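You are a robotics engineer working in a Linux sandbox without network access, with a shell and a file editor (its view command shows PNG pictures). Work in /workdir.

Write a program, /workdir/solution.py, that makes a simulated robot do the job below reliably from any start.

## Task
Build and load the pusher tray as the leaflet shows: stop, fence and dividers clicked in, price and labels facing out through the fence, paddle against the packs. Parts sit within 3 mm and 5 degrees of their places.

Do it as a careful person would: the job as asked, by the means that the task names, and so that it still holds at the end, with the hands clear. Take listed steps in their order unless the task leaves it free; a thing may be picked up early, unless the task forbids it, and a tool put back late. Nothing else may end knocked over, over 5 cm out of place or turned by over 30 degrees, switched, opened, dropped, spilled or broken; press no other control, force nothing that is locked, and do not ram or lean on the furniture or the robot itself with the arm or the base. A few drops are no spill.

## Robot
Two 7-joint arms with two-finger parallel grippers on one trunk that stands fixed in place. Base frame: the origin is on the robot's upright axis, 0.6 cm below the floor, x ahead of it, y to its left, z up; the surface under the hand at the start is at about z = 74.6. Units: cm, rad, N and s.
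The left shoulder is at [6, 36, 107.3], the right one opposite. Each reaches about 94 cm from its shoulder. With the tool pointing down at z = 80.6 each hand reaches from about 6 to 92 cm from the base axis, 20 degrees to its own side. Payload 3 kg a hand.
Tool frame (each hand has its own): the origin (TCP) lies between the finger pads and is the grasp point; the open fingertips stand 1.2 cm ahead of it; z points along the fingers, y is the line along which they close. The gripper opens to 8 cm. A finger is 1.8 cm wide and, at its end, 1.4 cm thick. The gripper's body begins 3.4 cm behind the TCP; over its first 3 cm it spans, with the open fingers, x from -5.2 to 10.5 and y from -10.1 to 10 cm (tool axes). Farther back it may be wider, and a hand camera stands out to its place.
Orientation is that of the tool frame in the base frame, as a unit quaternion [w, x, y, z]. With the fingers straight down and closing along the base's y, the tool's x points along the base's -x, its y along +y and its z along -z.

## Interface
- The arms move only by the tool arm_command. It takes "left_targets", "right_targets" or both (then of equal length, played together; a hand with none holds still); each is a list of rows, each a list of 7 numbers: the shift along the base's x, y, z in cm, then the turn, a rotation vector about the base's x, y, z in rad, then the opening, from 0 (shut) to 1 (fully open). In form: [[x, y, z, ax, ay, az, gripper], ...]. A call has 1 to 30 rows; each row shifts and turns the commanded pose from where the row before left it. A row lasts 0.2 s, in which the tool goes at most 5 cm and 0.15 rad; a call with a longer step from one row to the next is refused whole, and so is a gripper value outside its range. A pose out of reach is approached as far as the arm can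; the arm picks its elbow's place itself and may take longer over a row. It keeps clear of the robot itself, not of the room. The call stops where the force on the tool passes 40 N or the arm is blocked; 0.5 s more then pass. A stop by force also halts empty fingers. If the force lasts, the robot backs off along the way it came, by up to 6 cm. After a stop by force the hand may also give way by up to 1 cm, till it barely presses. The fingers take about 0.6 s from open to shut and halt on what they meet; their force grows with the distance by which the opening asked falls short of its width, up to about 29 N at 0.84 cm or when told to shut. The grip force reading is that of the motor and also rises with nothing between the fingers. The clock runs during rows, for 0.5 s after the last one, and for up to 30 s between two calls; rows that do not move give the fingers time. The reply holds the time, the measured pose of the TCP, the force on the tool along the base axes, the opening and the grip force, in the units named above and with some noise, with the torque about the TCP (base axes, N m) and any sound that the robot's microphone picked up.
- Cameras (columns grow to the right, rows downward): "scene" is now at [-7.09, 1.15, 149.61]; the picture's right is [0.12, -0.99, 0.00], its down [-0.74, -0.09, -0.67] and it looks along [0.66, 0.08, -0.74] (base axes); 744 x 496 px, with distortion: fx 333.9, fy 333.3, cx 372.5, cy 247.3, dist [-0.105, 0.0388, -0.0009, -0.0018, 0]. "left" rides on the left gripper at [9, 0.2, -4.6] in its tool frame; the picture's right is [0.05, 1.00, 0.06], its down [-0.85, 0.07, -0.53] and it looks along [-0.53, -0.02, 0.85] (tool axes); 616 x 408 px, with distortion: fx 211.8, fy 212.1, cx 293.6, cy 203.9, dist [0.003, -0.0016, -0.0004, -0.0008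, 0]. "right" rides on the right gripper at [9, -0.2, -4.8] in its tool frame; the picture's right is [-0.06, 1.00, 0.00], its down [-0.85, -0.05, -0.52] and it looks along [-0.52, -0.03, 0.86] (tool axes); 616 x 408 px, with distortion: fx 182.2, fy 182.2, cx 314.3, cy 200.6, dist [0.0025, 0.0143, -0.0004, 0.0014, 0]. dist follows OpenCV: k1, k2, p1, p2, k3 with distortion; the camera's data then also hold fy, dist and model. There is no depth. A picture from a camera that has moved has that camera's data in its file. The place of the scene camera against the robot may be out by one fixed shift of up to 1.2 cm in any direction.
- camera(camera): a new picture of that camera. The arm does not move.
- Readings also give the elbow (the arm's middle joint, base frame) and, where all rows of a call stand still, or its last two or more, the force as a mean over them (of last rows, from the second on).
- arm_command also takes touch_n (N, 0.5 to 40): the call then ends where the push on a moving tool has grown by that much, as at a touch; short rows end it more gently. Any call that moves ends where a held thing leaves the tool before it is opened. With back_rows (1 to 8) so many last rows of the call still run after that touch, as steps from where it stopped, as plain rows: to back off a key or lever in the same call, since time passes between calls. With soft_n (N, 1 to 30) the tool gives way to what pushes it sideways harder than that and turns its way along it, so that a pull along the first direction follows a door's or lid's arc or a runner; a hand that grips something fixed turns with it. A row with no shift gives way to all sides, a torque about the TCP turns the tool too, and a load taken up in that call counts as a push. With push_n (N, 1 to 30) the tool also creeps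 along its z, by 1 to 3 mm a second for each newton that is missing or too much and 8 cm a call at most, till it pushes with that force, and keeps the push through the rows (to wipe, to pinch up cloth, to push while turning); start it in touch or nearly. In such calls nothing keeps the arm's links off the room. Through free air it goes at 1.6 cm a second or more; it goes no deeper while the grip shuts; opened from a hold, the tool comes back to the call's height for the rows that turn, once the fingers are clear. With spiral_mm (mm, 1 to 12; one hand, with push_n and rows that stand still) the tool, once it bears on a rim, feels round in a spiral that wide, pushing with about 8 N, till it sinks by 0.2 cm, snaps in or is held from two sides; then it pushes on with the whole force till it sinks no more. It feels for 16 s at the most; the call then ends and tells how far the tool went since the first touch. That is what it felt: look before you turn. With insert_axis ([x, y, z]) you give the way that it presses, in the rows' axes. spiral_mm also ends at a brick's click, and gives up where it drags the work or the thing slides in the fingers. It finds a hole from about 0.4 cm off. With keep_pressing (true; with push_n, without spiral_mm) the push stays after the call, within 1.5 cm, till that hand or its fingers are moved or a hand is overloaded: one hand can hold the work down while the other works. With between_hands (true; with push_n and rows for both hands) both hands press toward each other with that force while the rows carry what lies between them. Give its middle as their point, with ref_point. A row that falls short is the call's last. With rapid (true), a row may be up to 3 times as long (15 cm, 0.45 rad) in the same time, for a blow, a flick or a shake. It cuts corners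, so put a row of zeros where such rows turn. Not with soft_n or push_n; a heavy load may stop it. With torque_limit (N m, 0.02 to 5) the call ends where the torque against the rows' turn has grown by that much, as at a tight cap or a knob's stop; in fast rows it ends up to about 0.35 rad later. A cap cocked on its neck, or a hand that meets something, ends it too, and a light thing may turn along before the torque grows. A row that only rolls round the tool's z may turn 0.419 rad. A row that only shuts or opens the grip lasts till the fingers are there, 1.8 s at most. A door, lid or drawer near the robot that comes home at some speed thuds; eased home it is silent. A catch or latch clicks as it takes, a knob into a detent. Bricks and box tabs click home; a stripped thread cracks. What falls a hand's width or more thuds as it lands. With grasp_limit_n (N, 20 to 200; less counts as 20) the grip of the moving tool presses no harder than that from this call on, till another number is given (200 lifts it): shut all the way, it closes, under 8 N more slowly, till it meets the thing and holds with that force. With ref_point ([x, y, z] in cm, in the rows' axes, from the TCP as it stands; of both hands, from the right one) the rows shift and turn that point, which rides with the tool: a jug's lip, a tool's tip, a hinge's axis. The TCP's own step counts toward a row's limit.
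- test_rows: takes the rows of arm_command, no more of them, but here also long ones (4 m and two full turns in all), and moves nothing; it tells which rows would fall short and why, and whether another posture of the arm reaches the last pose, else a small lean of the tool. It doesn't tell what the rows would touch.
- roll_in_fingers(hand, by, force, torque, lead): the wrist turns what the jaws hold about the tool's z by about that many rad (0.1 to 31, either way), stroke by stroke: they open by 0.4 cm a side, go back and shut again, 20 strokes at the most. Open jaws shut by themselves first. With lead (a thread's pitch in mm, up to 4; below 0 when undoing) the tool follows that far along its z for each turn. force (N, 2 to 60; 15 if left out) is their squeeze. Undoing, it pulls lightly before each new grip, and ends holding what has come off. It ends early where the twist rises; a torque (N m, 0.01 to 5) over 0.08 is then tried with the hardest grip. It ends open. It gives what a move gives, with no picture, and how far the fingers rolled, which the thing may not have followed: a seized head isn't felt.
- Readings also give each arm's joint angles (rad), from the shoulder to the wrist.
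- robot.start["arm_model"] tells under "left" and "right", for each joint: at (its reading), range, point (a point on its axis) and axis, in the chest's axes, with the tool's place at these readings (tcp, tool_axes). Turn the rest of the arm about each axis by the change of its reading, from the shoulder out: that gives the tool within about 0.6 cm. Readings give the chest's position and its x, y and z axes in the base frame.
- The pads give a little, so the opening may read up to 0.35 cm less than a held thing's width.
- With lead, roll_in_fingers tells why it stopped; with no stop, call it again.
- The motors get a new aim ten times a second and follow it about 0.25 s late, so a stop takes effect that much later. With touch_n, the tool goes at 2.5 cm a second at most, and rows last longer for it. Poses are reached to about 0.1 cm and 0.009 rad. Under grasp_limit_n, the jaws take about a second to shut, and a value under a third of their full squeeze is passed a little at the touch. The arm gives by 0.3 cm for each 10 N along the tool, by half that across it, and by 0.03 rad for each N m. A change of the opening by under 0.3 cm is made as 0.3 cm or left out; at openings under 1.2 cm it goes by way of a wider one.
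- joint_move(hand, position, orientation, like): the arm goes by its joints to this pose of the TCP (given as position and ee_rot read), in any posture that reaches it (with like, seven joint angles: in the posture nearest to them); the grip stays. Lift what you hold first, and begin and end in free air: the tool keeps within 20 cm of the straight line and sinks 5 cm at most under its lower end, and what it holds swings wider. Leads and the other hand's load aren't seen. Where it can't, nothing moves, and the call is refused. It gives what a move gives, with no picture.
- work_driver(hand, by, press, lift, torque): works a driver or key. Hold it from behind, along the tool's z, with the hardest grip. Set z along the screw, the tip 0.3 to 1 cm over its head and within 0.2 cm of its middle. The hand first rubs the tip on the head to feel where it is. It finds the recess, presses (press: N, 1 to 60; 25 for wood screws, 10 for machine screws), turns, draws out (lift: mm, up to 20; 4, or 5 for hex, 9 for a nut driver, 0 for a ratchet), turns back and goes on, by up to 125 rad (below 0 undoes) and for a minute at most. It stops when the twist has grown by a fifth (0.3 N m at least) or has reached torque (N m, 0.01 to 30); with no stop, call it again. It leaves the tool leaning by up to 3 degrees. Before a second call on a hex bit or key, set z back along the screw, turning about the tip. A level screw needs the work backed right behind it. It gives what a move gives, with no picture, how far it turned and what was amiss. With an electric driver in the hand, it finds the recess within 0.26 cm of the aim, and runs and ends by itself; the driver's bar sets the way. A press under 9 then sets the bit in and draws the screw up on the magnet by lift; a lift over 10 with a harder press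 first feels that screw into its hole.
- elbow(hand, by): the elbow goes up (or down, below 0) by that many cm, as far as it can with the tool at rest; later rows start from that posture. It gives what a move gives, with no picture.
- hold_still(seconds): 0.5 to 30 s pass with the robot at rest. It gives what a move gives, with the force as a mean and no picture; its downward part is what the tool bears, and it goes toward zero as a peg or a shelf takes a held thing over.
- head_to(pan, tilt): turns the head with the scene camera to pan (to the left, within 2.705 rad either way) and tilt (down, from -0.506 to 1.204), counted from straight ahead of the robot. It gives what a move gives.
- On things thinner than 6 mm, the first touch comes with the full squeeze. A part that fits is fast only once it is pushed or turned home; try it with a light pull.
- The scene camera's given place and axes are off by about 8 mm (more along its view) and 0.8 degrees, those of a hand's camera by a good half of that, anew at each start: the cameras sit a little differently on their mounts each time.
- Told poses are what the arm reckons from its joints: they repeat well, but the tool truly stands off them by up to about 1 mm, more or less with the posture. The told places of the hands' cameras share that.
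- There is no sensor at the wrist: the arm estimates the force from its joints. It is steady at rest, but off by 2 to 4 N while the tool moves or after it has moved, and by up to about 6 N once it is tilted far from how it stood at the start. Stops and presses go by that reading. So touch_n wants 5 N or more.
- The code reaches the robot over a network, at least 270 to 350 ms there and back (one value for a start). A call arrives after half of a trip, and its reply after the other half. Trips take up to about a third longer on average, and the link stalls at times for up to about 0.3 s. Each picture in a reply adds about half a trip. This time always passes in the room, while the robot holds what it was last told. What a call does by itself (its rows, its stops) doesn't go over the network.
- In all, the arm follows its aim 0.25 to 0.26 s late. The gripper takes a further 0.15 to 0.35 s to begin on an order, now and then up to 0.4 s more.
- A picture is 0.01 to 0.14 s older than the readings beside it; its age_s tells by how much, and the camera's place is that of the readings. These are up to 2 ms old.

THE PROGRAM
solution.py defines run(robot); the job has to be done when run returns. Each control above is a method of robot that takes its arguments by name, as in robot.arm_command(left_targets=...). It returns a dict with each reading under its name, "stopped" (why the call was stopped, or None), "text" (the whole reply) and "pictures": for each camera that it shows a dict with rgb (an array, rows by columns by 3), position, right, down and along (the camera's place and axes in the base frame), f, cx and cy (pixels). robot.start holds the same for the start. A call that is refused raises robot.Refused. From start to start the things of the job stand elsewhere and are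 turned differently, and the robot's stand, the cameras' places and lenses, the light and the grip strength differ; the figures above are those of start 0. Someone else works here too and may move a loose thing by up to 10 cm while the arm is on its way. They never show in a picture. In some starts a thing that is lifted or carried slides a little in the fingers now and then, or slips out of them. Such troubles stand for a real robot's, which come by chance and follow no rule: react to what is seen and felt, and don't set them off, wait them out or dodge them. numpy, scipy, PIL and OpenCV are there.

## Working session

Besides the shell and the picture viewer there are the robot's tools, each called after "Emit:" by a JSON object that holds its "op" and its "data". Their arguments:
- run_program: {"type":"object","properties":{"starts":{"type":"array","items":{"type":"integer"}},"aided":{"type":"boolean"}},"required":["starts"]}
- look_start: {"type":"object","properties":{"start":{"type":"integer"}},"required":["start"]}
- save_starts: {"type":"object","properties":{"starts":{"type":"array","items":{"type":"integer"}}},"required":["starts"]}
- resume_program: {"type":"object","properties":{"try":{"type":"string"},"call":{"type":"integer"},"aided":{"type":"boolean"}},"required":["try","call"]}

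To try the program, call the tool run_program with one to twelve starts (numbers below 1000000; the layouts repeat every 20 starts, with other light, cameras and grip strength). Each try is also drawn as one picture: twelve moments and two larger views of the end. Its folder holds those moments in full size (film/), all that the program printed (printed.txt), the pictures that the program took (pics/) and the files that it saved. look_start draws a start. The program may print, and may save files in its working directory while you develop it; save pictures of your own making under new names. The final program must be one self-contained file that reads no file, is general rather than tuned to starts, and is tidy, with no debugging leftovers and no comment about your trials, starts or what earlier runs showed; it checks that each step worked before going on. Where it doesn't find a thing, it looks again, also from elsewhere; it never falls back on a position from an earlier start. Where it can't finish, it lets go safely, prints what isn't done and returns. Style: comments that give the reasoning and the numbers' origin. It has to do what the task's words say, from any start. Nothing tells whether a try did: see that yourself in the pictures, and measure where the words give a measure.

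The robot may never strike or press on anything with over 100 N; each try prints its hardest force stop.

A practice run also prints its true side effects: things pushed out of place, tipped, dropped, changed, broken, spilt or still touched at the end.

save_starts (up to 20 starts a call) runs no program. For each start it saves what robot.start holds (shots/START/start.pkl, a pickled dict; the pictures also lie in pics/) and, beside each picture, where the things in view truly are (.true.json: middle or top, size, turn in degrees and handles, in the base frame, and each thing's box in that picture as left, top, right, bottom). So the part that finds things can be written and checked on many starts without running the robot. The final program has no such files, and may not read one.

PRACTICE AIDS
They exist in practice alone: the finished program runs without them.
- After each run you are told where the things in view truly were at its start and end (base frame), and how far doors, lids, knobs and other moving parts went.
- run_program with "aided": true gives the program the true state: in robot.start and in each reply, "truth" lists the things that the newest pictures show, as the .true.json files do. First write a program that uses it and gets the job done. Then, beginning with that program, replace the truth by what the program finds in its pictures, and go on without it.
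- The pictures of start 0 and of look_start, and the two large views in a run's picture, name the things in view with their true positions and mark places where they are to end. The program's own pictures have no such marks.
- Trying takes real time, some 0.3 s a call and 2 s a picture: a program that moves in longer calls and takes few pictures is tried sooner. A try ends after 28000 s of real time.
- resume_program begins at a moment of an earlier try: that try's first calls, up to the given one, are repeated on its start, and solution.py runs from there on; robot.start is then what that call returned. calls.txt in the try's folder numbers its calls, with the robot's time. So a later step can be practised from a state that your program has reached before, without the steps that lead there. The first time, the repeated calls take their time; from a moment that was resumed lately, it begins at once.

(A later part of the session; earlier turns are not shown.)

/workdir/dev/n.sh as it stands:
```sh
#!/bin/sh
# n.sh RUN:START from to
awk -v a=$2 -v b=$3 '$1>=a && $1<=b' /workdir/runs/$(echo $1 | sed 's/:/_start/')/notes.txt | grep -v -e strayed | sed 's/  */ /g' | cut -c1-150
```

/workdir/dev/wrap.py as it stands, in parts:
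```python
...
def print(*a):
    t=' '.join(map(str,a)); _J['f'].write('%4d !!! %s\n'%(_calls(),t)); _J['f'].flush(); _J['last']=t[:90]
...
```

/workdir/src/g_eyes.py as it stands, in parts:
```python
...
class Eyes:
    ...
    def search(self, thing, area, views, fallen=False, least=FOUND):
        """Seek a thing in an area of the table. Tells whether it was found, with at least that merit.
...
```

```bash
cd /workdir && cat src/c_vision.py
```

```text
# ---------------------------------------------------------------------------------------------
# Seeing. A thing is first found by its colour and outline, then measured by its edges.
# ---------------------------------------------------------------------------------------------


def ramp(value, none, full):
    return np.clip((value - none) / (full - none), 0, 1)


# A colour is a list of tests on the logarithms of red, green and blue, the table's grey being
# zero: (weights, the value that fails, the value that passes). The first test also tells the
# inside of an outline from the outside.
COLOURS = {
    "red": [((1, -1, 0), 0.3, 0.6), ((1, -1.5, 0.5), 0.15, 0.35)],
    "yellow": [((0, 1, -1), 0.35, 0.65), ((1, -1, 0), 0, 0.1), ((1, -1.5, 0.5), 0.35, 0.15)],
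    "green": [((-1, 1, 0), 0.12, 0.32), ((0, 1, -1), -0.05, 0.1)],
    "blue": [((-1, 0, 1), 0.2, 0.45), ((0, -1, 1), 0.05, 0.2)],
    "dark": [((0, -1, 0), 0.2, 0.5), ((-1, 0, 0), 0.2, 0.5), ((-1, 1, 0), 0.4, 0.2)],
    "clear": [((-1, 0, 1), 0, 0.1), ((-1, 0, 1), 0.35, 0.2), ((0, 1, -1), 0.08, 0.02)],
    "leaves": [((-1, 2, -1), 0.03, 0.17), ((1, -1, 0), 0.08, 0.03), ((1, -0.2, -0.8), 0.0, 0.05)],
    "print": [((-1, 0, 0), 0.1, 0.7)],
}


def tint(weights, rgb):
    return np.log(np.maximum(rgb, 0) + 0.04) @ np.float32(weights)


def sample(image, pixels, how=cv2.INTER_LINEAR):
    """Values of an image at pixels given in an array of any shape; zero outside the image."""
    pixels = np.asarray(pixels, np.float32)
    values = cv2.remap(image, pixels.reshape(len(pixels), -1, 2), None, how)
    return values.reshape(pixels.shape[:-1] + image.shape[2:])


class Camera:
    """A lens, and how its true pose differs from the told one."""

    def __init__(self, name, picture):
        self.name, self.error = name, np.eye(4)
        self.size = np.array(picture["rgb"].shape[1::-1])
        self.focal = np.array([picture["f"], picture.get("fy", picture["f"])])
        self.centre = np.array([picture["cx"], picture["cy"]])
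        self.distortion = np.array(picture.get("dist", np.zeros(5)), float)
        # The ray through every fourth pixel.
        pixels = np.stack(np.meshgrid(*[np.arange(1.5, n, 4) for n in self.size]), axis=-1)
        flat = cv2.undistortPointsIter(((pixels - self.centre) / self.focal).reshape(-1, 1, 2), np.eye(3),
                                       self.distortion, None, None, (cv2.TERM_CRITERIA_COUNT, 30, 0))
        self.rays = unit(np.dstack([flat.reshape(pixels.shape), np.ones(pixels.shape[:2])]))
        self.widest = (flat ** 2).sum(axis=-1).max()

    def project(self, points):
        x, y = np.moveaxis(points[..., :2] / np.maximum(points[..., 2:], 1e-2), -1, 0)
        k1, k2, p1, p2, k3 = self.distortion
        r = np.minimum(x * x + y * y, self.widest)      # beyond the corners the polynomial folds back
        gain = 1 + r * (k1 + r * (k2 + r * k3)) + 2 * np.clip(p1 * y + p2 * x, -0.1, 0.1)
        return np.stack([x * gain + p2 * r, y * gain + p1 * r], axis=-1) * self.focal + self.centre


def told_pose(picture):
    axes = np.transpose([picture["right"], picture["down"], picture["along"]])
    return pose(picture["position"], Rotation.from_matrix(axes).as_matrix())


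class View:
    """A picture, balanced to the table's grey, with the robot's own parts masked."""

    def __init__(self, camera, picture, balls, table_points):
        self.camera, self.told = camera, told_pose(picture)
        self.error = np.eye(4)      # of this one picture's pose, on top of the camera's
        rays = camera.rays @ self.pose[:3, :3].T
        # How far the camera sees along each ray before it meets the robot.
        depth = np.full(rays.shape[:2], 999.0)
        for centres, radii in balls:
            towards = centres - self.pose[:3, 3]
            far = np.linalg.norm(towards, axis=1)
            shows = (far > radii + 0.35) & (towards @ self.pose[:3, 2] > 2.5)
            meets = rays @ towards[shows].T > np.sqrt((far ** 2 - (radii + 0.35) ** 2)[shows])
            depth = np.minimum(depth, np.where(meets, (far - radii)[shows], 999).min(axis=2, initial=999))
        self.depth = cv2.resize(np.float32(depth), tuple(camera.size), interpolation=cv2.INTER_NEAREST)
        self.depth[:3] = self.depth[-3:] = self.depth[:, :3] = self.depth[:, -3:] = 0
        self.free = np.float32(self.depth > 900)
        rgb = cv2.GaussianBlur(np.float32(picture["rgb"]), (0, 0), 0.6)
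        shown = table_points[self.sees(table_points)]
        greys = sample(rgb, self.project(shown)) if len(shown) > 50 else rgb[::8, ::8].reshape(-1, 3)
        light = greys.mean(axis=1, keepdims=True) + 1
        lit = light[:, 0] >= 0.7 * np.percentile(light, 70)
        self.rgb = rgb / (np.median(greys[lit] / light[lit], axis=0) * np.median(light[lit]))
        self.maps = {}

    @property
    def pose(self):
        return self.told @ self.camera.error @ self.error

    @property
    def eye(self):
        return self.pose[:3, 3]

    def project(self, points):
        return self.camera.project(carry(inverse(self.pose), points))

    def sees(self, points, things=()):
        """Which of the points lie in the picture, hidden neither by the robot nor by these things."""
        seen = sample(self.depth, self.project(points), cv2.INTER_NEAREST) > np.linalg.norm(points - self.eye, axis=1)
        for thing in things:
            towards = thing.middle - self.eye
            beside = np.linalg.norm(np.cross(unit(points - self.eye), towards), axis=-1)
            near = seen & (beside < thing.body.radius + 0.5)
            if near.any():
                back = inverse(thing.pose)
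                seen[near] = ~thing.body.hides(carry(back, self.eye), carry(back, points[near]), 0.15)
        return seen

    def map_of(self, colour):
        """How much, from 0 to 1, each pixel is of that colour."""
        if colour not in self.maps:
            rgb = cv2.GaussianBlur(self.rgb, (0, 0), 0.8)
            self.maps[colour] = np.min([ramp(tint(w, rgb), none, full) for w, none, full in COLOURS[colour]], axis=0)
            if colour == "leaves":      # they are mottled, unlike floor and paper of the same tint
                light = tint(Y, self.rgb)
                mottle = cv2.GaussianBlur(np.minimum(abs(light - cv2.medianBlur(light, 5)), 0.06), (0, 0), 2.5)
                self.maps[colour] *= ramp(mottle, 0.008, 0.02)
        return self.maps[colour]

    def uncovered(self, things, colour):
        """Where neither the robot nor these things are. Flat things hide nothing, unless they pass for that colour."""
        flat = ["dark"] if colour in ("blue", "clear", "dark", "print") else ["dark", "blue"]
        covered = self.outline([thing for thing in things if thing.kind.colour not in flat])
        return self.free * (1 - cv2.dilate(covered, np.ones((5, 5))))

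    def outline(self, things):
        """1 where the things lie in the picture, else 0."""
        mask = np.zeros_like(self.free)
        for thing in things:
            for solid in thing.look.solids:
                points = carry(inverse(self.pose) @ thing.pose, solid.corners)
                if thing.look.radius > 10:      # the lens bends long edges, and may even be beside them
                    points = np.linspace(points, points[:, None], 7).reshape(-1, 3)
                points = points[unit(points)[:, 2] > 0.2]
                if len(points):
                    fill(mask, self.camera.project(points), 1)
        return mask


def fill(image, pixels, value):
    hull = cv2.convexHull(np.int32(np.round(np.clip(pixels, -3000, 3000) * 16)))
    cv2.fillConvexPoly(image, hull, value, cv2.LINE_8, 4)


class Edges:
    """The edges of a thing that a view should show, and where it does show them."""

    def __init__(self, view, thing, others, reach):
        look, eye = thing.look, carry(inverse(thing.pose), view.eye)
        points = carry(thing.pose, look.points)
        facing = (np.einsum("nfk,nk->nf", look.faces, eye - look.points) > 0).sum(axis=1)
        shows = (facing > 0) & ~look.hides(eye, look.points, -0.01)
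        shows &= view.sees(points, [t for t in others if t is not thing])
        self.points = points = points[shows]
        self.miss = self.weight = self.blur = np.zeros(0)
        if len(points) < 2:
            return
        pixels = view.project(points)
        along = unit(view.project(points + 0.01 * look.along[shows] @ thing.pose[:3, :3].T) - pixels)
        outward = view.project(points + 0.01 * look.faces[shows].sum(axis=1) @ thing.pose[:3, :3].T) - pixels
        across = along[:, ::-1] * [-1, 1]
        across *= np.where((across * outward).sum(axis=1, keepdims=True) < 0, -1, 1)
        contour = facing[shows] == 1
        outer = contour & (sample(view.outline([thing]), pixels + 3 * across) < 0.5)
        # Inner edges are easily mistaken: take them only from close by, and not hard by another.
        number = look.edge[shows]
        crowded = ((cdist(pixels, pixels) < 3) & (number[:, None] != number)).any(axis=1)
        sharp = np.einsum("nk,nk->n", *look.faces[shows].transpose(1, 0, 2)) < 0.5
        used = outer | (reach <= 5) & (contour | sharp & ~crowded)

        steps = np.arange(-reach - 2.5, reach + 2.6, 0.5)
        strip = (pixels[:, None, None] + across[:, None, None] * steps[:, None, None]
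                 + along[:, None, None] * np.arange(-3, 3.1, 1.5)[:, None])
        profile = sample(view.rgb, strip, cv2.INTER_CUBIC).mean(axis=2)
        slope = np.linalg.norm(profile[:, 5:-3] - profile[:, 3:-5], axis=2)
        before, peak, after = slope[:, :-2], slope[:, 1:-1], slope[:, 2:]
        far = np.linalg.norm(points - view.eye, axis=1, keepdims=True)
        trust = (peak >= before) * (peak > after) * (sample(view.depth, strip[:, 5:-5, 2], cv2.INTER_NEAREST) > far) * 1.0
        if thing.kind.plain:
            weights, _, full = COLOURS[thing.kind.colour][0]
            like = tint(weights, profile[outer]) / full
            trust[outer] *= ramp(like[:, :-10] - like[:, 10:], 0.1, 0.4)
        steps = steps[5:-5]
        best = np.arange(len(points)), (trust * np.sqrt(peak) * np.exp(-(steps / reach) ** 2)).argmax(axis=1)
        curve = np.minimum(before[best] - 2 * peak[best] + after[best], -1e-9)
        self.miss = (steps[best[1]] + 0.25 * (before[best] - after[best]) / curve)[used]
        self.weight = (trust[best] * ramp(peak[best], 0.004, 0.03))[used]
        self.points = points[used]
        # How many pixels each point moves across its edge for a shift of 1 cm along x, y and z.
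        self.lever = np.transpose([((view.project(points + 0.01 * axis) - pixels) * across).sum(axis=1) * 100
                                   for axis in (X, Y, Z)])[used]
        # From close by, the half millimetre by which a part differs from its model outweighs a pixel.
        self.blur = np.hypot(0.9, 0.06 * np.linalg.norm(self.lever, axis=1))

    def effect(self, pivot):
        """The same for a shift, a turn about the pivot and a growth from it."""
        arm = self.points - pivot
        return np.c_[self.lever, np.cross(arm, self.lever), (arm * self.lever).sum(axis=1)]


def spread(shifts, turns, growth=0.0, frame=np.eye(4)):
    """How far a pose may be off: shifts along, and turns about, a frame's axes."""
    return block_diag(frame[:3, :3] * shifts, frame[:3, :3] * turns, growth)


ON_TABLE = spread((1, 1, 0.03), (0.003, 0.003, 0.3))
ANYHOW = spread(1, 0.2)
CAMERA_SPREAD = np.array([0.5, 0.5, 0.8, 0.01, 0.01, 0.01])     # as the robot's description gives them
VIEW_SPREAD = np.array([0.03, 0.03, 0.03, 0.001, 0.001, 0.001])


def fit(spreads, views, others=(), reaches=(7, 4, 3, 2, 2), cameras=()):
    """Move the things (the keys of spreads) till their edges lie on those in the views.

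    The pose of each view may give a little, and so may the mounts of the cameras named. Each round
    seeks edges within so many pixels as reaches says. Each thing is left with its support, the
    share of its edges that were found, and its doubt, the covariance of its pose.
    """
    things = list(spreads)
    slots, size = {}, 0
    for owner in [*things, *views, *cameras]:
        slots[owner] = slice(size, size + (spreads[owner].shape[1] if owner in spreads else 6))
        size = slots[owner].stop
    for view in views:
        view.error = np.eye(4)
    total = np.zeros(size)
    for reach in reaches:
        found = {(v, t): Edges(v, t, [*others, *things], reach) for v in views for t in things}
        rows = [np.zeros((0, size))]
        for (view, thing), edges in found.items():
            rows.append(np.zeros((len(edges.miss), size)))
            if len(edges.miss):
                rows[-1][:, slots[thing]] = edges.effect(thing.pose[:3, 3]) @ spreads[thing]
                of_eye = -edges.effect(view.eye) @ spread(1, 1, frame=view.pose)[:, :6]
                rows[-1][:, slots[view]] = of_eye * VIEW_SPREAD
                if view.camera in cameras:
                    rows[-1][:, slots[view.camera]] = of_eye * CAMERA_SPREAD
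        J = np.vstack(rows)
        miss, weight, blur = np.hstack([[edges.miss, edges.weight, edges.blur] for edges in found.values()])
        step = np.zeros(size)
        for tolerance in reach * np.array([0.8, 0.6, 0.45, 0.35, 0.3, 0.3, 0.3]):
            weighted = J.T * (weight * (2 / reach / blur / (1 + ((miss - J @ step) / (tolerance * blur)) ** 2)) ** 2)
            doubt = np.linalg.inv(weighted @ J + np.eye(size))
            step = doubt @ (weighted @ miss - total)
        total += step
        for thing in things:
            change = spreads[thing] @ step[slots[thing]]
            thing.pose = stepped(thing.pose, change)
            if change[6]:
                thing.resize(thing.scale * (1 + change[6]))
        for owner in [*views, *cameras]:
            change = step[slots[owner]] * (VIEW_SPREAD if owner in views else CAMERA_SPREAD)
            owner.error = owner.error @ stepped(np.eye(4), change)
    owners = np.repeat([things.index(t) for _, t in found], [len(edges.miss) for edges in found.values()])
    hits = weight * np.exp(-((miss - J @ step) / (0.8 * blur)) ** 2)
    for number, thing in enumerate(things):
        thing.support = hits[owners == number].sum() / ((owners == number).sum() + 10)
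        thing.doubt = spreads[thing] @ doubt[slots[thing], slots[thing]] @ spreads[thing].T


def match(thing, poses, offsets, views, others):
    """How well, from 0 to 1, the thing's colour is where it should be, for each pose and offset.

    It is the overlap of the views' colour maps with drawings of the thing; colour just outside
    the drawing counts against it, and what the robot or another thing covers does not count.
    """
    common, total = np.zeros((2, len(poses), len(offsets)))
    corners = np.vstack([carry(T, thing.body.corners) for T in poses])
    middle = corners.mean(axis=0)
    for view in views:
        pixels = view.project(corners)
        zoom = np.clip(8 * thing.body.radius, 40, 100) / np.ptp(pixels, axis=0).max()
        moves = (view.project(middle + offsets) - view.project(middle)) * zoom
        border, size = int(abs(moves).max()) + 2, np.int32(np.ptp(pixels, axis=0) * zoom) + 8
        if border > 200:
            continue
        corner = pixels.min(axis=0) - 3 / zoom
        counts = view.uncovered(others, thing.kind.colour)
        counts, shown = [cv2.warpAffine(image, np.c_[zoom * np.eye(2), border - zoom * corner], size + 2 * border)
                         for image in (counts, counts * view.map_of(thing.kind.colour))]

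        def overlap(image, drawing):
            return sample(cv2.matchTemplate(image, drawing, cv2.TM_CCORR), border + moves)

        for number, T in enumerate(poses):
            # Drawn three times as large, since a polygon's rim pixels all count as inside.
            drawing = np.zeros(3 * size[::-1], np.float32)
            for hull, shade, normal in thing.kind.paint:
                points = carry(T, hull * thing.scale)
                if (view.eye - points[0]) @ T[:3, :3] @ normal >= 0:
                    fill(drawing, 3 * zoom * (view.project(points) - corner) + 1, max(shade, 0.01))
            drawing = cv2.resize(drawing, size, interpolation=cv2.INTER_AREA)
            around = cv2.dilate(np.float32(drawing > 0), np.ones((7, 7)))
            common[number] += 2 * overlap(shown, drawing)
            total[number] += overlap(counts, drawing ** 2) + overlap(shown ** 2, around)
    return common / (total + 20)


def agreement(thing, views, others):
    return match(thing, [thing.pose], np.zeros((1, 3)), views, others).item()


def facing(thing, views, others):
    """From 1, if the thing's mark is where it should be, to -1, if it is turned round; 0 if that doesn't show."""
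    mark, contrasts = thing.kind.mark, []
    for view in views if mark else ():
        patches = [carry(thing.pose @ thing.sized(T), mark.patch * thing.scale) for T in (np.eye(4), mark.flip)]
        shown = view.sees(patches[0], others) & view.sees(patches[1], others)
        if thing.kind is FENCE:     # it takes on the tint of what lies behind it
            shown &= sample(view.outline(others), view.project(np.array(patches))).max(axis=0) == 0
        towards = unit(view.eye - thing.middle) @ thing.pose[:3, :3] @ mark.normal
        if shown.mean() > (0.18 if thing.kind is CARD else 0.5) and abs(towards) > 0.45:
            here, flipped = [np.median(tint(mark.weights, sample(view.rgb, view.project(patch[shown])))) / mark.contrast
                             for patch in patches]
            # The card's two patches lie back to back, and only the nearer one shows.
            contrasts.append(np.sign(towards) * (2 * here - 1) if thing.kind is CARD else here - flipped)
    return np.clip(np.median(contrasts), -1, 1) if contrasts else 0


def grid(centre, half_x, half_y, step):
    x, y = np.meshgrid(*[np.arange(-half, half + step / 2, step) for half in (half_x, half_y)], indexing="ij")
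    return np.stack([x, y, 0 * x], axis=-1) + centre


def likely_spots(thing, height, area, views, others, count=4):
    """The places in an area (a grid on the table) where the views agree on the thing's colour."""
    points = area.reshape(-1, 3) + height * Z
    colour, seen = np.zeros((2, len(points)))
    for view in views:
        pixels = view.project(points)
        counts = sample(view.uncovered(others, thing.kind.colour), pixels) * unit(view.eye - points)[:, 2] ** 2
        colour += counts * sample(view.map_of(thing.kind.colour), pixels)
        seen += counts
    step = np.linalg.norm(area[1, 0] - area[0, 0])
    heat = cv2.GaussianBlur((colour / (seen + 0.2)).reshape(area.shape[:2]), (0, 0), thing.kind.blot / step)
    # The floor and the neighbouring tables are coloured too, but run on for longer than any part.
    line = np.ones((1, int((2 * thing.body.radius + 8) / step) | 1))
    heat = np.minimum(*[cv2.morphologyEx(heat, cv2.MORPH_TOPHAT, way) for way in (line, line.T)]).ravel()
    least = 0.35 * heat.max()
    while count and heat.max() > least:
        spot = points[heat.argmax()]
        yield spot - height * Z
        heat[np.linalg.norm(points - spot, axis=1) < 4 * thing.kind.blot] = 0
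        count -= 1


def best_views(point, views, count=5):
    """The views that show a point largest."""
    showing = [view for view in views if view.sees(point + box(1.5, 1.5, 0)).any()]
    return sorted(showing, key=lambda v: np.linalg.norm(v.eye - point) / v.camera.focal[0] ** 0.5)[:count]


def guesses(thing, rests, spot, views, others, count=3):
    """The likeliest poses of a thing that rests near a spot on the table."""
    turns = 4 * int(2 + 1.8 * min(thing.body.radius, 12))
    poses = [thing.resting(rest, spot, 2 * np.pi * k / turns) for rest in rests for k in range(turns)]
    within = 1 + 0.6 * thing.body.radius
    offsets = grid(0, within, within, 0.3).reshape(-1, 3)
    scores = match(thing, poses, offsets, views, others).reshape(len(rests), turns, -1)
    found, least = [], max(0.8 * scores.max(), 0.2)
    while len(found) < count and scores.max() > least:
        rest, k, best = np.unravel_index(scores.argmax(), scores.shape)
        T = pose(offsets[best]) @ poses[rest * turns + k]
        if all(np.dot(thing.moved(T).off(old), (1, 5)) > 1 for old in found):
            found.append(T)
        alike = (k + np.arange(-(turns // 14), turns // 14 + 1)) % turns
        scores[rest][np.ix_(alike, np.linalg.norm(offsets - offsets[best], axis=1) < 0.4 * within)] = 0
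    return found


def tumbled(thing, views, others):
    """A copy of the thing, tilted and shifted step by step toward the best match of its colour."""
    best = thing.pose
    for step in (1, 1, 0.6, 0.6, 0.3, 0.15):
        about = pose(carry(best, thing.body.middle))
        poses = [about @ turn(v * step * min(0.35, 2.5 / thing.body.radius)) @ inverse(about) @ best
                 for v in box(*[(-1, 0, 1)] * 3)]
        offsets = lattice(1, 1, 1) * 2.5 * step
        number, offset = np.unravel_index(match(thing, poses, offsets, views, others).argmax(), (27, len(offsets)))
        best = pose(offsets[offset]) @ poses[number]
    return thing.moved(best)


def measure(thing, views, others, freedom=ON_TABLE, reaches=(8, 5, 3, 2, 2)):
    """A copy of the thing fitted to the views, with a merit: about the mean of edge support and colour match."""
    thing, others = thing.moved(thing.pose), [other for other in others if other is not thing]
    fit({thing: freedom}, views, others, reaches)
    if facing(thing, views, others) < -0.2:
        thing.pose = thing.pose @ thing.sized(thing.kind.mark.flip)
        fit({thing: freedom}, views, others, reaches)
    thing.merit = (thing.support + agreement(thing, views, others)) / 2
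    if thing.kind.mark:
        thing.merit += 0.1 * (facing(thing, views, others) - 0.5)
    return thing


def find(thing, rests, area, views, others, freedom=ON_TABLE):
    """Copies of the thing at the places in the area where the views show the like of it, best first."""
    height = carry(thing.sized(rests[0]), thing.body.middle)[2]
    others = [other for other in others if other is not thing]
    candidates = []
    for spot in likely_spots(thing, height, area, views, others):
        near = best_views(spot + height * Z, views)
        candidates += [measure(thing.moved(T), near, others, freedom) for T in guesses(thing, rests, spot, near, others)]
    return ranked(candidates)


def ranked(candidates):
    return sorted(candidates, key=lambda candidate: -candidate.merit)
```

```bash
cd /workdir && cat src/d_arm.py; cat dev/drop.py dev/build.sh; cat tmp/t32.py
```

```text
# ---------------------------------------------------------------------------------------------
# The arms
# ---------------------------------------------------------------------------------------------

OPEN = 8.0                      # the gripper's full opening
ROW_CM, ROW_RAD, ROWS = 4.8, 0.145, 30      # just under what arm_command takes
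DOWN = pose(axes=np.diag([-1.0, 1, -1]))    # fingers down, camera toward the robot


def beads(*strings):
    """Balls (x, y, z, radius) that overlap along each (from, to, radius)."""
    return np.array([(*centre, radius) for a, b, radius in strings
                     for centre in np.linspace(a, b, 1 + int(np.ceil(np.linalg.norm(np.subtract(b, a))
                                                                     / max(radius, 0.9))))])


# The hand as balls in the tool frame; a finger's y counts from its pad.
FINGER = beads(*[((x, 0.3, z), (x, 1.1, z), 0.3) for x in (-0.63, 0, 0.63) for z in (0.93, 0.2)],
               ((0, 0.95, -0.6), (0, 0.95, -0.6), 0.95), ((0, 1.2, -1.7), (0, 1.5, -2.8), 1.15))
HAND = beads(((0, -8.5, -5.4), (0, 8.5, -5.4), 2.1), ((0, -7.5, -9), (0, 7.5, -9), 3.0),       # body
             *[((x, -0.7, z), (x, 0.7, z), 0.7) for x, z in ((-4.6, -5.1), (-4.6, -7.5))],      # rear block
             ((-3.8, 0, -6), (-3.8, 0, -6.8), 1.4),
             *[((x, -0.7, z), (x, 0.7, z), 0.7) for x, z in ((8.55, -5.4), (9.9, -6.8))],       # camera
             ((8.3, 0, -5.9), (9.1, 0, -6.9), 1.2), ((7, 0, -7.6), (4, 0, -8.7), 1.4),
             ((0, 0, -13), (0, 0, -27), 4.7), ((0, -6.8, -13.5), (0, 6.8, -13.5), 2.6))         # wrist


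def hand_balls(tools, width):
    """Centres (pose by ball) and radii of the balls of a hand, open by one width or one for each pose."""
    balls = np.vstack([FINGER, FINGER * [1, -1, 1, 1], HAND])
    outward = np.repeat([0.5, -0.5, 0], [len(FINGER), len(FINGER), len(HAND)])[:, None] * Y
    tools = np.reshape(tools, (-1, 4, 4))
    centres = balls[:, :3] + np.reshape(width, (-1, 1, 1)) * outward
    return centres @ tools[:, :3, :3].transpose(0, 2, 1) + tools[:, None, :3, 3], balls[:, 3]


def gaps_between(centres, radii, theirs, sizes):
    """For each row of one arm's balls, the gap to the other's. The robot itself holds them 2 cm apart."""
    mine, big = radii > 0.9, sizes > 0.9
    between = cdist(centres[:, mine].reshape(-1, 3), theirs[0, big]) - sizes[big]
    return (between.min(axis=1).reshape(len(centres), -1) - radii[mine]).min(axis=1) - 2


class Trouble(Exception):
    """A step did not go as planned."""


class Arm:
    """One arm: its model, its latest readings and its moves."""

    def __init__(self, robot, name, listen):
        self.robot, self.name, self.listen = robot, name, listen
        self.side = 1 if name == "left" else -1
        model = robot.start["arm_model"][name]
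        chest = pose(robot.start["chest position"], np.transpose(robot.start["chest axes"]))
        self.zero = np.array(model["at"])
        self.low, self.high = np.transpose(model["range"])
        self.points, self.axes = carry(chest, model["point"]), unit(model["axis"]) @ chest[:3, :3].T
        self.tool = chest @ pose(model["tcp"], Rotation.from_matrix(np.transpose(model["tool_axes"])).as_matrix())
        self.shoulder = self.points[0]
        self.read(robot.start)
        self.aim, self.opening = self.pose, self.width      # what was last commanded
        self.load = self.hold = None                        # the thing held, and its pose in the tool frame
        self.gripped = 0                                    # its width
        self.shunned = []                                   # tool poses at which something went wrong
        # Beside the table and high up, the hand is out of the other's way and of the scene camera's.
        self.parking = shift(38, 62 * self.side, 110) @ turn(0.6 * self.side * Z) @ DOWN

    def read(self, reply):
        w, x, y, z = reply[self.name + "_ee_rot"]
        self.pose = pose(reply[self.name + "_position"], Rotation.from_quat([x, y, z, w]).as_matrix())
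        self.joints = np.array(reply[self.name + "_joint angles"])
        self.width = reply[self.name + "_width"]
        self.force = np.array(reply.get(self.name + "_mean force", reply[self.name + "_wrist_force"]))

    def parked(self):
        return apart(self.pose, self.parking)[0] < 1

    def holding(self):
        return self.load is not None and self.width > 0.4 * self.gripped

    def check_load(self):
        if not self.holding():
            raise Trouble(f"the {self.load.kind.name} has slipped out of the fingers")

    def forward(self, joints):
        """Tool poses, and each joint's point and axis, for rows of joint angles."""
        T = np.tile(np.eye(4), (len(joints), 1, 1))
        points, axes = [], []
        for point, axis, angle in zip(self.points, self.axes, (joints - self.zero).T):
            points.append(T[:, :3, :3] @ point + T[:, :3, 3])
            axes.append(T[:, :3, :3] @ axis)
            T[:, :3, :3] = T[:, :3, :3] @ Rotation.from_rotvec(np.outer(angle, axis)).as_matrix()
            T[:, :3, 3] = points[-1] - T[:, :3, :3] @ point
        return T @ self.tool, np.stack(points, axis=1), np.stack(axes, axis=1)

    def postures(self, tools, joints=None):
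        """Joint angles for tool poses, and how strained they are: elbow up, or nearest to those given.

        The strain is near 0 in an easy posture, and infinite out of reach. It is 1 and more near a
        joint's end, a straight elbow, a straight wrist, the head's post or the other arm's foot.
        """
        tools = np.array(tools).reshape(-1, 4, 4)
        middle = (self.low + self.high) / 2
        upright = np.array([0, 0, 1, 0, 0.05, 0, 0]) * (joints is None)
        if joints is None:
            joints = np.tile([0, 0.3, 0, 2.0, 0, 0.85, middle[6]], (len(tools), 1))
            out = tools[:, :3, 3] - 20 * tools[:, :3, 2] - self.shoulder
            joints[:, 0] = np.arctan2(out[:, 1], out[:, 0]) * self.axes[0, 2]
            now, _, axes = self.forward(joints)
            twist = Rotation.from_matrix(tools[:, :3, :3] @ now[:, :3, :3].transpose(0, 2, 1)).as_quat()
            joints[:, 6] += 2 * np.arctan2((twist[:, :3] * axes[:, 6]).sum(axis=1), twist[:, 3])
        for bias in [0.03] * 7 + [0] * 5:
            now, points, axes = self.forward(joints)
            # 30 cm weigh as much as one radian.
            miss = np.c_[(tools - now)[:, :3, 3] / 30,
                         Rotation.from_matrix(tools[:, :3, :3] @ now[:, :3, :3].transpose(0, 2, 1)).as_rotvec()]
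            J = np.concatenate([np.cross(axes, now[:, None, :3, 3] - points) / 30, axes], axis=2)
            pull = bias * upright
            step = np.linalg.solve(J @ J.transpose(0, 2, 1) + np.diag(pull + 0.003 + bias),
                                   J @ miss[..., None] - (pull * joints)[..., None])[..., 0]
            joints = joints + step / np.maximum(1, abs(step).max(axis=1, keepdims=True) / 0.6)
            joints[:, 6] = (joints[:, 6] - middle[6] + np.pi) % (2 * np.pi) - np.pi + middle[6]
        spare = np.minimum(joints - self.low, self.high - joints).min(axis=1)
        posts = [(-12, 0), self.shoulder[:2] * [1, -1]]
        off_body = cdist(points[:, [3, 5], :2].reshape(-1, 2), posts).reshape(-1, 4).min(axis=1)
        nearness = [1.3 - spare / 0.4, 2.6 - joints[:, 3] / 0.4, 1 - joints[:, 5] / 0.35, (joints[:, 4] / 1.5) ** 2,
                    (27 - off_body) / 4]
        reached = (np.linalg.norm(miss, axis=1) < 0.004) & (spare > 0.06) & (off_body > 20)
        return joints, np.where(reached, (np.maximum(nearness, 0) ** 2).sum(axis=0), np.inf)

    def climb(self, tool, height, joints=None):
        """Tool poses and joint angles from that pose straight up to the height, or as far as the arm reaches."""
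        lift = max(height - tool[2, 3], 0)
        tools = [up(z, tool) for z in np.linspace(0, lift, 1 + int(np.ceil(lift / 2)))]
        joints, strain = self.postures(tools, None if joints is None else np.tile(joints, (len(tools), 1)))
        count = 1 + np.isfinite(strain[1:]).cumprod().sum()
        return tools[:count], joints[:count]

    def balls(self, tools, joints, width):
        """Centres (pose by ball) and radii of balls that fill the hand and the arm."""
        tools = np.reshape(tools, (-1, 4, 4))
        points = self.forward(np.reshape(joints, (-1, 7)))[1]
        behind_wrist = tools[:, :3, 3] - 20.7 * tools[:, :3, 2]
        centres, radii = [[part] for part in hand_balls(tools, width)]
        for a, b, count, radius in ((behind_wrist, points[:, 5], 3, 5.5), (points[:, 5], points[:, 3], 8, 8.0),
                                    (points[:, 3], points[:, 1], 5, 9.0)):
            centres.append(np.linspace(a, b, count, axis=1))
            radii.append(np.full(count, radius))
        return np.concatenate(centres, axis=1), np.concatenate(radii)

    def rows(self, poses, pace):
        rows, last = [], self.aim
        for goal in poses:
            step = step_between(last, goal)
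            length = max(np.linalg.norm(step[:3]) / ROW_CM, np.linalg.norm(step[3:]) / ROW_RAD)
            count = max(1, int(np.ceil(length / pace)))
            rows += [[*map(float, step / count), float(np.clip(self.opening / OPEN, 0, 1))]] * count
            last = goal
        return rows

    def can_follow(self, poses):
        """Ask the robot whether it reaches all along these poses."""
        try:
            reply = self.robot.test_rows(**{self.name + "_targets": self.rows(poses, np.inf)})
        except self.robot.Refused:
            return False
        return "every row is in reach" in reply["text"]

    def take_in(self, reply):
        """Note the reply to a move. Tells why the move stopped early, if it did."""
        self.listen(reply)
        if reply["stopped"]:
            self.aim = self.pose
            if "left the tool" in reply["stopped"]:     # the fingers are still closing on nothing
                self.listen(self.robot.hold_still(seconds=1.5))
        return reply["stopped"]

    def go(self, *poses, pace=1.0, **options):
        """Move through the poses at that share of full speed. Tells why it stopped early, if it did."""
        rows = self.rows(poses, pace)
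        for first in range(0, len(rows), ROWS):
            stopped = self.take_in(self.robot.arm_command(**{self.name + "_targets": rows[first:first + ROWS]}, **options))
            if stopped:
                return stopped
        self.aim = poses[-1]
        return None

    def swing(self, postures, goal):
        """Move by the joints through the postures, the last being the goal's. Tells why it stopped early, if it did.

        Rows would leave the posture to the arm, whose shoulder then drifts till it turns over.
        """
        for posture, tool in zip(postures, [*self.forward(postures)[0][:-1], goal]):
            orientation = np.roll(Rotation.from_matrix(tool[:3, :3]).as_quat(), 1)
            try:
                stopped = self.take_in(self.robot.joint_move(hand=self.name, position=tool[:3, 3].tolist(),
                                                             orientation=orientation.tolist(), like=posture.tolist()))
            except self.robot.Refused:
                note("refused", None, None, *tool[:3, 3])  # DEV
                stopped = self.go(*self.forward(np.linspace(self.joints, posture, 9))[0][1:-1], tool, pace=0.6)
            if stopped:
                return stopped
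            self.aim = tool
        return None

    def set_opening(self, opening, **options):
        self.opening = opening
        return self.go(self.aim, **options)

    def aim_for(self, goal):
        """What to command for that goal, given how far the tool now stands off its aim."""
        return stepped(self.aim, step_between(self.pose, goal))

    def settle(self, goal, within=0.03):
        """Take out the millimetre by which friction in the joints leaves the tool short of its aim."""
        for _ in range(5):
            distance, angle = apart(self.pose, goal)
            if max(distance, 8 * angle) < within or distance > 0.6:
                break
            self.go(stepped(self.aim, 0.8 * step_between(self.pose, goal)))

    def feel(self, goal, step=0.12, force=6):
        """Go toward the goal by that step a row, till something is touched. Tells whether it was."""
        for _ in range(4):
            before = self.pose
            if not self.go(goal, pace=step / ROW_CM, touch_n=force):
                return False
            # The force is only estimated, so a touch counts once the tool can't get on.
            if apart(before, self.pose)[0] < 0.1 or self.load and not self.holding():
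                break
        return True
# dev only: lets loads fall, to practise the recovery
LIMIT=3800; P_DROP={'price card':0,'card holder':0,'pack':.6,'divider':.7}; P_ELSE=.35; MOST=1
_ti=Arm.take_in; _gr=Hands.grip; _D={'n':collections.Counter()}
def _g(self,thing,move):
    ok=_gr(self,thing,move)
    rng=_D.setdefault('rng',np.random.default_rng(int(abs(self.room.track.pose[0,3]*1e4))))
    move.arm.drop_in=None
    if ok and _D['n'][thing]<MOST and rng.random()<P_DROP.get(thing.kind.name,P_ELSE): move.arm.drop_in=int(rng.choice([1,2,2,3,3,4]))
    return ok
def _t(self,reply):
    s=_ti(self,reply)
    if not s and self.holding() and getattr(self,'drop_in',None):
        self.drop_in-=1
        if not self.drop_in:
            _D['n'][self.load]+=1; print('INJECT',self.load.kind.name,np.round(self.load.middle,1))
            self.robot.arm_command(**{self.name+'_targets':[[0]*6+[min(1,(self.width+.5)/8)]]})
            self.listen(self.robot.arm_command(**{self.name+'_targets':[[0]*7]*4})); self.listen(self.robot.hold_still(seconds=1))
            self.aim=self.pose; return 'injected drop'
    return s
Hands.grip=_g; Arm.take_in=_t
#!/bin/sh
cd /workdir; for f in src/*.py dev/truth.py dev/rec.py dev/wrap.py $@; do cat $f; echo; echo; done > solution.py; python -m py_compile solution.py
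exec(open('/workdir/dev/lib.py').read())
r=Replay('019:6')
for n in (303,322,615,635,654):
    st=[x for x in r.states if x[1]==n and x[2]=='reach'][0]; R=r.at(n,st=st); th=R.things[st[3]]
    print(n,th.middle,th.pose[:3,2])
    for g,path,dr in nudges(R,th):
        c=grasp_costs(R,th,g,path,[],slant=.7)
        print('  ',round(dr,1),c.min(axis=(1,2)),c.max(axis=0).min())
```

```bash
cd /workdir && cat dev/wrap.py dev/rec.py dev/lib.py dev/tr.sh; echo ----; cat tmp/t33.py; echo ----; cat tmp/t31.py; ls; ls tries 2>/dev/null | tail -30
```

```text
# ---- dev wrapper: log, compare with the truth where given (never used for control)
_run=run; _J={}
_init=Job.__init__
def _i(self,robot): _J['job']=self; _init(self,robot)
Job.__init__=_i
_print=print
def print(*a):
    t=' '.join(map(str,a)); _J['f'].write('%4d !!! %s\n'%(_calls(),t)); _J['f'].flush(); _J['last']=t[:90]
def _calls(): return sum(1 for l in _J['r'].log if l[0] not in('test_rows','start'))
def _true():
    tr=_J['r'].truth
    if not tr: return []
    for a in tr:
        if a['name']=='pusher track': _J['tr']=a
    return true_things([a for a in tr if a['name']!='pusher track']+[_J['tr']])[0] if 'tr' in _J else []
def _err(th):
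    c=[t for t in _true() if t.kind is th.kind]
    if not c: return ''
    t=min(c,key=lambda t:np.linalg.norm(t.middle-th.middle))
    return ' err(%.2f %.2f %.2f|%.0f t%d)'%(*(th.middle-t.middle),th.off(t.pose)[1]/DEG,t.raw['tilt'])
def note(what,thing,seen,*v):
    t=[l[2]['time'] for l in _J['r'].log[-6:] if 'time' in l[2]]
    s='%4d %5.0f %-8s %-13s'%(_calls(),t[-1] if t else 0,what,thing.kind.name if thing else '')
    if seen: s+=' sup %.2f'%seen.support+(' mer %.2f'%seen.merit if what=='search' else ' moved %.2f %.1f'%(seen.off(thing.pose)[0],seen.off(thing.pose)[1]/DEG))+_err(seen)
    _J['f'].write(s+' '+' '.join('%.2f'%x for x in v)+'\n'); _J['f'].flush()
    job=_J['job']; _J['states'].append((len(_J['r'].log),_calls(),what,job.room.things.index(thing) if thing in job.room.things else None,_state(job),seen.pose if seen else None))
def _state(job):
    R=job.room; ix=lambda t:R.things.index(t) if t in R.things else None
    return dict(things=[(t.kind.name,t.scale,t.pose,ix(t.base)) for t in R.things],table=R.table,footing=R.footing,unseen=R.unseen,cams={n:c.error for n,c in job.eyes.cameras.items()},
        arms=[(ix(a.load),a.hold,a.gripped,a.aim,a.opening) for a in R.arms],seats={ix(t):s for t,s in job.seats.items()})
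_att=Job.attempt
def _a(self,step,*a): note('STEP '+step.__name__,None,None,time.process_time()); _save(); return _att(self,step,*a)
Job.attempt=_a
def _save(): _J['r'].save(); pickle.dump(_J['states'],open('states.pkl','wb'))
def run(robot):
    _J.update(r=Recorder(robot),f=open('notes.txt','w'),states=[])
    try: _run(_J['r'])
    except Exception: print('CRASH',traceback.format_exc()[-900:].replace('\n','|'))
    _print(_J['last'])
    note('END',None,None,time.process_time()); _save()
import pickle, json, time, traceback
LIMIT=2200
class Recorder:
    """dev only: logs every call and reply (pictures without pixels)"""
    def __init__(s,robot):
        s.r=robot; s.start=robot.start; s.Refused=robot.Refused; s.log=[('start',{},s.thin(robot.start))]; s.n=0; s.truth=robot.start.get('truth')
    def thin(s,r):
        r=dict(r); r['pictures']={k:{a:b for a,b in v.items() if a!='rgb'} for k,v in r.get('pictures',{}).items()}; return r
    def __getattr__(s,name):
        f=getattr(s.r,name)
        def g(**kw):
            s.n+=1
            try: r=f(**kw)
            except s.Refused as e: s.log.append((name,kw,{'refused':str(e)})); raise
            s.log.append((name,kw,s.thin(r)))
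            if r.get('time',0)>LIMIT: raise KeyError('dev time limit')
            if r.get('truth'): s.truth=r['truth']
            return r
        return g
    def save(s): pickle.dump(s.log,open('log.pkl','wb'))
# dev helpers: load the sources, truth -> things
import glob,json,pickle,sys,time,os
for _f in sorted(glob.glob('/workdir/src/*.py')): exec(compile(open(_f).read(),_f,'exec'))
exec(open('/workdir/dev/truth.py').read())
np.set_printoptions(precision=2,suppress=True,linewidth=170)
def load_run(d):
    """-> arms, cams, views (each with .call,.state), log"""
    log=pickle.load(open(d+'/log.pkl','rb'))
    class R: start=log[0][2]
    arms=[Arm(R,n,None) for n in('left','right')]
    files=[f for f in sorted(glob.glob(d+'/pics/*.png'),key=lambda f:int(os.path.basename(f).split('_')[0])) if not os.path.basename(f).startswith('000')]
    pts=np.array([(x,y,74.2) for x in range(40,86,2) for y in range(-44,45,2)],float)
    cams={}; views=[]
    for i,(name,kw,r) in enumerate(log):
        if 'left_position' in r: [a.read(r) for a in arms]
        if name=='camera':
            c=kw['camera']; f=files.pop(0); p=dict(r['pictures'][c],rgb=cv2.imread(f)[...,::-1])
            if c not in cams: cams[c]=Camera(c,p)
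            v=View(cams[c],p,[(b[0][0],b[1]) for b in(a.balls(a.pose,a.joints,a.width) for a in arms)],pts); v.f=f; v.call=i; v.truth=r.get('truth'); v.tools=[a.pose for a in arms]; views.append(v)
    return arms,cams,views,log
def layout(n):
    T={}
    for f in glob.glob(f'/workdir/shots/{n%20}/pics/*.true.json'):
        for a in json.load(open(f))['things']: T[(a['name'],tuple(a['centre']))]=a
    return true_things(list(T.values()))
def crop(v,things,size=300,pad=14,gam=.7,dots=True):
    P=np.vstack([carry(t.pose,t.look.points[~t.look.hides(carry(inverse(t.pose),v.eye),t.look.points,-.01)]) for t in things]); u=v.project(P)
    u0=v.project(carry(things[0].pose,things[0].body.corners)); u0=np.clip(u0,0,v.camera.size)
    m=(u0.min(0)+u0.max(0))/2; k=size/((u0.max(0)-u0.min(0)).max()+2*pad)*(1 if v.camera.name=='scene' else -1)
    im=cv2.warpAffine(v.rgb[...,::-1],np.array([[k,0,size/2-k*m[0]],[0,k,size/2-k*m[1]]]),(size,size),flags=cv2.INTER_CUBIC); im=(255*np.clip(im*.6,0,1)**gam).astype(np.uint8)
    if dots:
        for q in u: cv2.circle(im,tuple(np.round(np.clip(size/2+(q-m)*k,-9,999)).astype(int).tolist()),1 if size>350 else 0,(255,0,255),-1)
    return im
def sheet(ims,c,out='/workdir/tmp/m.png'):
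    ims=list(ims)
    while len(ims)%c: ims.append(ims[0]*0)
    cv2.imwrite(out,np.vstack([np.hstack(ims[i:i+c]) for i in range(0,len(ims),c)]))
SURVEYS=sorted(glob.glob('/workdir/runs/00[78]_*'))
def start_of(d): return int(d.rstrip('/').split('start')[-1])
def calibrated(d):
    arms,cams,views,log=load_run(d); e,p,s=pickle.load(open('/workdir/tmp/cal.pkl','rb'))[d]
    for c in cams: cams[c].error=e[c]
    return views,Thing(TRACK,s,p)
def note(*a): pass
KINDS={k.name:k for k in globals().copy().values() if isinstance(k,Kind)}
class Replay:
    """rebuild room/eyes of a run at a call number"""
    def __init__(s,d):
        s.d=d=glob.glob('/workdir/runs/'+d.replace(':','_start'))[0] if not os.path.isdir(d) else d
        s.log=pickle.load(open(d+'/log.pkl','rb')); s.states=pickle.load(open(d+'/states.pkl','rb'))
        s.calls=[l for l in s.log if l[0]!='test_rows']
        fs=[f for f in sorted(glob.glob(d+'/pics/*.png'),key=lambda f:int(os.path.basename(f).split('_')[0])) if not os.path.basename(f).startswith('000_')]
        s.files=dict(zip([i for i,l in enumerate(s.calls) if l[0]=='camera'],fs))
        s.start=dict(s.log[0][2]); s.start['pictures']={n:dict(p,rgb=cv2.imread(f'{d}/pics/000_{n}.png')[...,::-1]) for n,p in s.start['pictures'].items()}
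        s.job=Job(s); s.room,s.eyes=s.job.room,s.job.eyes
    def camera(s,camera):
        return {'pictures':{camera:dict(s.calls[s.n][2]['pictures'][camera],rgb=cv2.imread(s.files[s.n])[...,::-1])}}
    def arms_at(s,n):
        r=[l[2] for l in s.calls[:n+1] if 'left_position' in l[2]][-1]
        for a in s.room.arms: a.read(r); a.aim=a.pose; a.opening=a.width
    def at(s,n,after=False,st=None):
        st=(st or next((x for x in s.states if x[1]>=n+after),s.states[-1]))[4]; R=s.room
        R.things=[Thing(KINDS[k],sc,p) for k,sc,p,b in st['things']]
        for t,x in zip(R.things,st['things']): t.base=None if x[3] is None else R.things[x[3]]
        R.table,R.footing,R.unseen=st['table'],st['footing'],st['unseen']
        for k,e in st['cams'].items(): s.eyes.cameras[k].error=e
        s.arms_at(n)
        for a,(l,h,g,aim,o) in zip(R.arms,st['arms']):
            a.load=None if l is None else R.things[l]; a.hold=h; a.gripped=g
            if a.load: R.move(a.load,a.pose@h)
        s.job.seats={R.things[i]:v for i,v in st['seats'].items()}
        return R
    def view(s,n):
        s.n=n; s.arms_at(n); c=s.calls[n][1]['camera']
        v=s.eyes.picture(None if c=='scene' else s.room.arms[c=='right']); v.truth=s.calls[n][2].get('truth'); return v
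def edge_crop(v,t,others,size=300,reach=3,pad=14):
    """dots: green found, red not"""
    e=Edges(v,t,others,reach); u0=np.clip(v.project(carry(t.pose,t.body.corners)),0,v.camera.size)
    m=(u0.min(0)+u0.max(0))/2; k=size/((u0.max(0)-u0.min(0)).max()+2*pad)*(1 if v.camera.name=='scene' else -1)
    im=crop(v,[t],size,pad,dots=False)
    if len(e.miss):
        for q,mi,w in zip(v.project(e.points),e.miss,e.weight): cv2.circle(im,tuple(np.round(np.clip(size/2+(q-m)*k,-9,999)).astype(int).tolist()),1,(0,255,0) if w*np.exp(-(mi/.8)**2)>.4 else (255,0,255),-1)
    return im
def survey_views(r):
    end=[x[1] for x in r.states if x[2]=='survey']; end=end[0] if end else len(r.calls)-1
    R=r.at(end,st=next((x for x in r.states if x[2]=='survey'),None)); ns=[n for n in range(end+1) if r.calls[n][0]=='camera' and r.calls[n][1]['camera']!='scene']
    vs=[r.view(n) for n in ns]
    for v,n in zip(vs,ns): v.n=n
    T={}
    for v in vs:
        for a in v.truth or []: T[(a['name'],tuple(np.round(np.array(a['centre'])/2)))]=a
    return R,vs,(true_things(list(T.values()))[0] if T else None)
def any_survey(d):
    """views, track, true things"""
    if not os.path.exists(d+'/states.pkl'):
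        vs,tr=calibrated(d); T={}
        for v in vs:
            for a in v.truth or []: T[(a['name'],tuple(np.round(np.array(a['centre'])/2)))]=a
        return [v for v in vs if v.camera.name!='scene'],tr,true_things(list(T.values()))[0]
    R,vs,tr=survey_views(Replay(d)); return vs[:16],R.track,tr
ALL=SURVEYS+sorted(glob.glob('/workdir/runs/01[1-9]_*'))
def pmap(f,xs):
    from multiprocessing import Pool
    cv2.setNumThreads(0)
    with Pool(2) as p: yield from p.imap(f,xs)
#!/bin/sh
# tr.sh RUN : troubles, compact
for d in /workdir/runs/$1_*; do echo "== ${d##*start}: $(grep '!!!' $d/notes.txt | sed 's/!!! //; s/Trouble: //; s/the //g; s/  */ /g; s/there is no way to take \(.*\) to its place.*/no way \1/; s/stopped in row.*held thing left.*/REAL DROP/; s/\(Not done: [^;]*\).*/\1/' | grep -v 'injected drop' | cut -c1-${2:-70} | paste -sd';')"; done
----
exec(open('/workdir/dev/lib.py').read())
for d,rs in (('019:8',[(173,188),(188,200),(235,246)]),('019:10',[(121,137),(168,178)])):
    r=Replay(d)
    for a,b in rs:
        R=r.at(b); vs=[r.view(n) for n in range(a+1,b+1) if r.calls[n][0]=='camera']; sp=R.of_kind(SPRING)[0]; pd=R.of_kind(PADDLE)[0]
        r.eyes.confirm(pd,vs)
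        m=measure(sp.moved(pd.pose@sp.sized(SPRING_IN_PADDLE)),vs,R.besides(sp),spread(.1,.01),(4,3,2)); print(d,len(vs),m.support,m.merit)
----
import pickle,numpy as np
np.set_printoptions(precision=2,suppress=True,linewidth=170)
res=pickle.load(open('/workdir/tmp/t30.pkl','rb'))
for w in (0,.5,1):
    print('w',w)
    for k in sorted({r[2] for r in res}):
        m=[]
        for d,n,kind,nv,c,t in res:
            if kind!=k or d=='018_start5' and n>340: continue
            s=c[:,0]+w*c[:,1]; good=c[:,2]<0.33; bad=c[:,2]>0.45
            m.append((round(s[good].max(initial=0)-s[bad].max(initial=0),2),d[2:].replace('_start',':'),n))
        m.sort(); print('  ',k,len(m),[(float(a),b,c) for a,b,c in m[:4]],m[len(m)//2][0])
__pycache__
all_truth.txt
dev
pics
runs
shots
solution.py
src
start0
tmp
```

```bash
cd /workdir && ls dev runs | tr '\n' ' '; echo; cat dev/resume.py 2>/dev/null; sh dev/n.sh 019:6 280 325 | cut -c1-130
```

```text
dev: base.py build.sh c.py drop.py e1.py e2.py e3.py e4.py e5.py e6.py ed.py end.py exp1.py lib.py m1.py m2.py m3.py m4.py mont.py n.sh near.py rec.py show.py tr.sh truth.py vis0.py wrap.py  runs: 002_start0 003_start1 004_start1 005_start1 007_start3 007_start7 008_start100 008_start101 008_start102 008_start104 008_start106 008_start108 008_start109 008_start112 008_start113 008_start114 008_start116 008_start117 009_start1 009_start7 010_start1 011_start0 011_start1 011_start2 011_start4 011_start5 011_start7 012_start0 012_start10 012_start2 012_start3 012_start4 012_start5 012_start6 012_start7 012_start8 012_start9 013_start4 013_start8 014_start2 014_start3 014_start4 015_start11 015_start12 015_start13 015_start14 015_start15 015_start16 015_start17 015_start18 015_start19 015_start3 015_start7 015_start9 016_start12 017_start18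 017_start3 018_start0 018_start1 018_start10 018_start12 018_start17 018_start2 018_start4 018_start5 018_start6 018_start8 018_start9 019_start0 019_start1 019_start10 019_start6 019_start7 019_start8 
 282 648 grip stop 0.00 3.31 3.42 -0.01 -0.05 -0.01
 284 !!! INJECT stop [ 59.4 -35.9 91.5]
 287 !!! Trouble: injected drop
 303 682 search stop sup 0.84 mer 0.88 err(-0.01 -0.02 0.02|0 t90) 
 303 682 plan stop 12.07 -1.00 1.00 1.00
 303 682 reach pack 20.02
 308 710 touch -0.05 0.00 0.03
 309 712 nudged pack 0.00 4.00 0.00 -1.70 2.40 6.80
 311 !!! Trouble: there is no way to take the pack to its place as it lies
 322 733 search pack sup 0.58 mer 0.73 err(0.20 0.02 0.04|180 t90) 
 322 733 confirm track sup 0.91 moved 0.03 0.1 err(-0.03 0.04 0.01|0 t0) 0.94 0.00
 322 733 confirm stop sup 0.83 moved 0.03 0.0 err(0.00 0.01 0.01|0 t90) 0.89 0.00
 322 733 plan stop 13.21 -1.00 0.00 1.00
 322 733 reach pack 14.73
```

```bash
cd /workdir && cat runs/01[5-9]*/notes.txt | grep ' search ' | grep sup | python3 -c "
import sys,re,collections
d=collections.defaultdict(list)
for l in sys.stdin:
    m=re.search(r'search\s+(.*?)\s+sup (\S+) mer (\S+)(?: err\((\S+) (\S+) (\S+)\|)?',l)
    if m and float(m[3])>.42:
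        e=max(abs(float(x)) for x in m.groups()[3:]) if m[4] else -1
        d[m[1]].append((float(m[2]),float(m[3]),e))
for k,v in d.items(): print(k,len(v),sorted(v)[:6])
"
```

```text
leaflet 62 [(0.63, 0.65, -1), (0.66, 0.68, 0.87), (0.67, 0.68, 0.61), (0.67, 0.68, 0.84), (0.68, 0.7, -1), (0.68, 0.7, 0.92)]
divider 144 [(0.19, 0.52, 68.28), (0.19, 0.52, 72.25), (0.21, 0.55, 69.44), (0.21, 0.55, 69.57), (0.21, 0.55, 69.65), (0.21, 0.56, 69.56)]
paddle 73 [(0.6, 0.71, 4.25), (0.62, 0.76, 0.04), (0.63, 0.73, 0.06), (0.63, 0.77, 0.13), (0.66, 0.81, 0.14), (0.67, 0.82, 0.15)]
stop 66 [(0.69, 0.83, 0.04), (0.71, 0.83, 0.06), (0.71, 0.84, 0.08), (0.71, 0.84, 0.11), (0.71, 0.84, 0.11), (0.72, 0.82, 0.09)]
spring holder 62 [(0.79, 0.84, 0.06), (0.79, 0.85, 0.04), (0.79, 0.85, 0.05), (0.8, 0.85, 0.06), (0.84, 0.87, 0.14), (0.84, 0.88, 0.15)]
card holder 62 [(0.59, 0.66, -1), (0.59, 0.66, -1), (0.64, 0.67, -1), (0.66, 0.74, -1), (0.67, 0.74, -1), (0.68, 0.74, -1)]
pack 209 [(0.29, 0.43, 41.52), (0.31, 0.43, 38.62), (0.35, 0.45, 41.87), (0.46, 0.43, 40.76), (0.49, 0.66, 0.15), (0.49, 0.67, 0.12)]
fence 77 [(0.36, 0.68, 0.2), (0.55, 0.8, 0.09), (0.56, 0.8, 0.11), (0.56, 0.8, 0.16), (0.56, 0.81, 0.08), (0.57, 0.81, 0.05)]
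spring 16 [(0.61, 0.61, 0.2), (0.64, 0.58, 0.21), (0.65, 0.72, 0.05), (0.66, 0.51, 0.15), (0.67, 0.45, 0.15), (0.67, 0.49, 0.15)]
track 1 [(0.34, 0.57, 5.27)]
```

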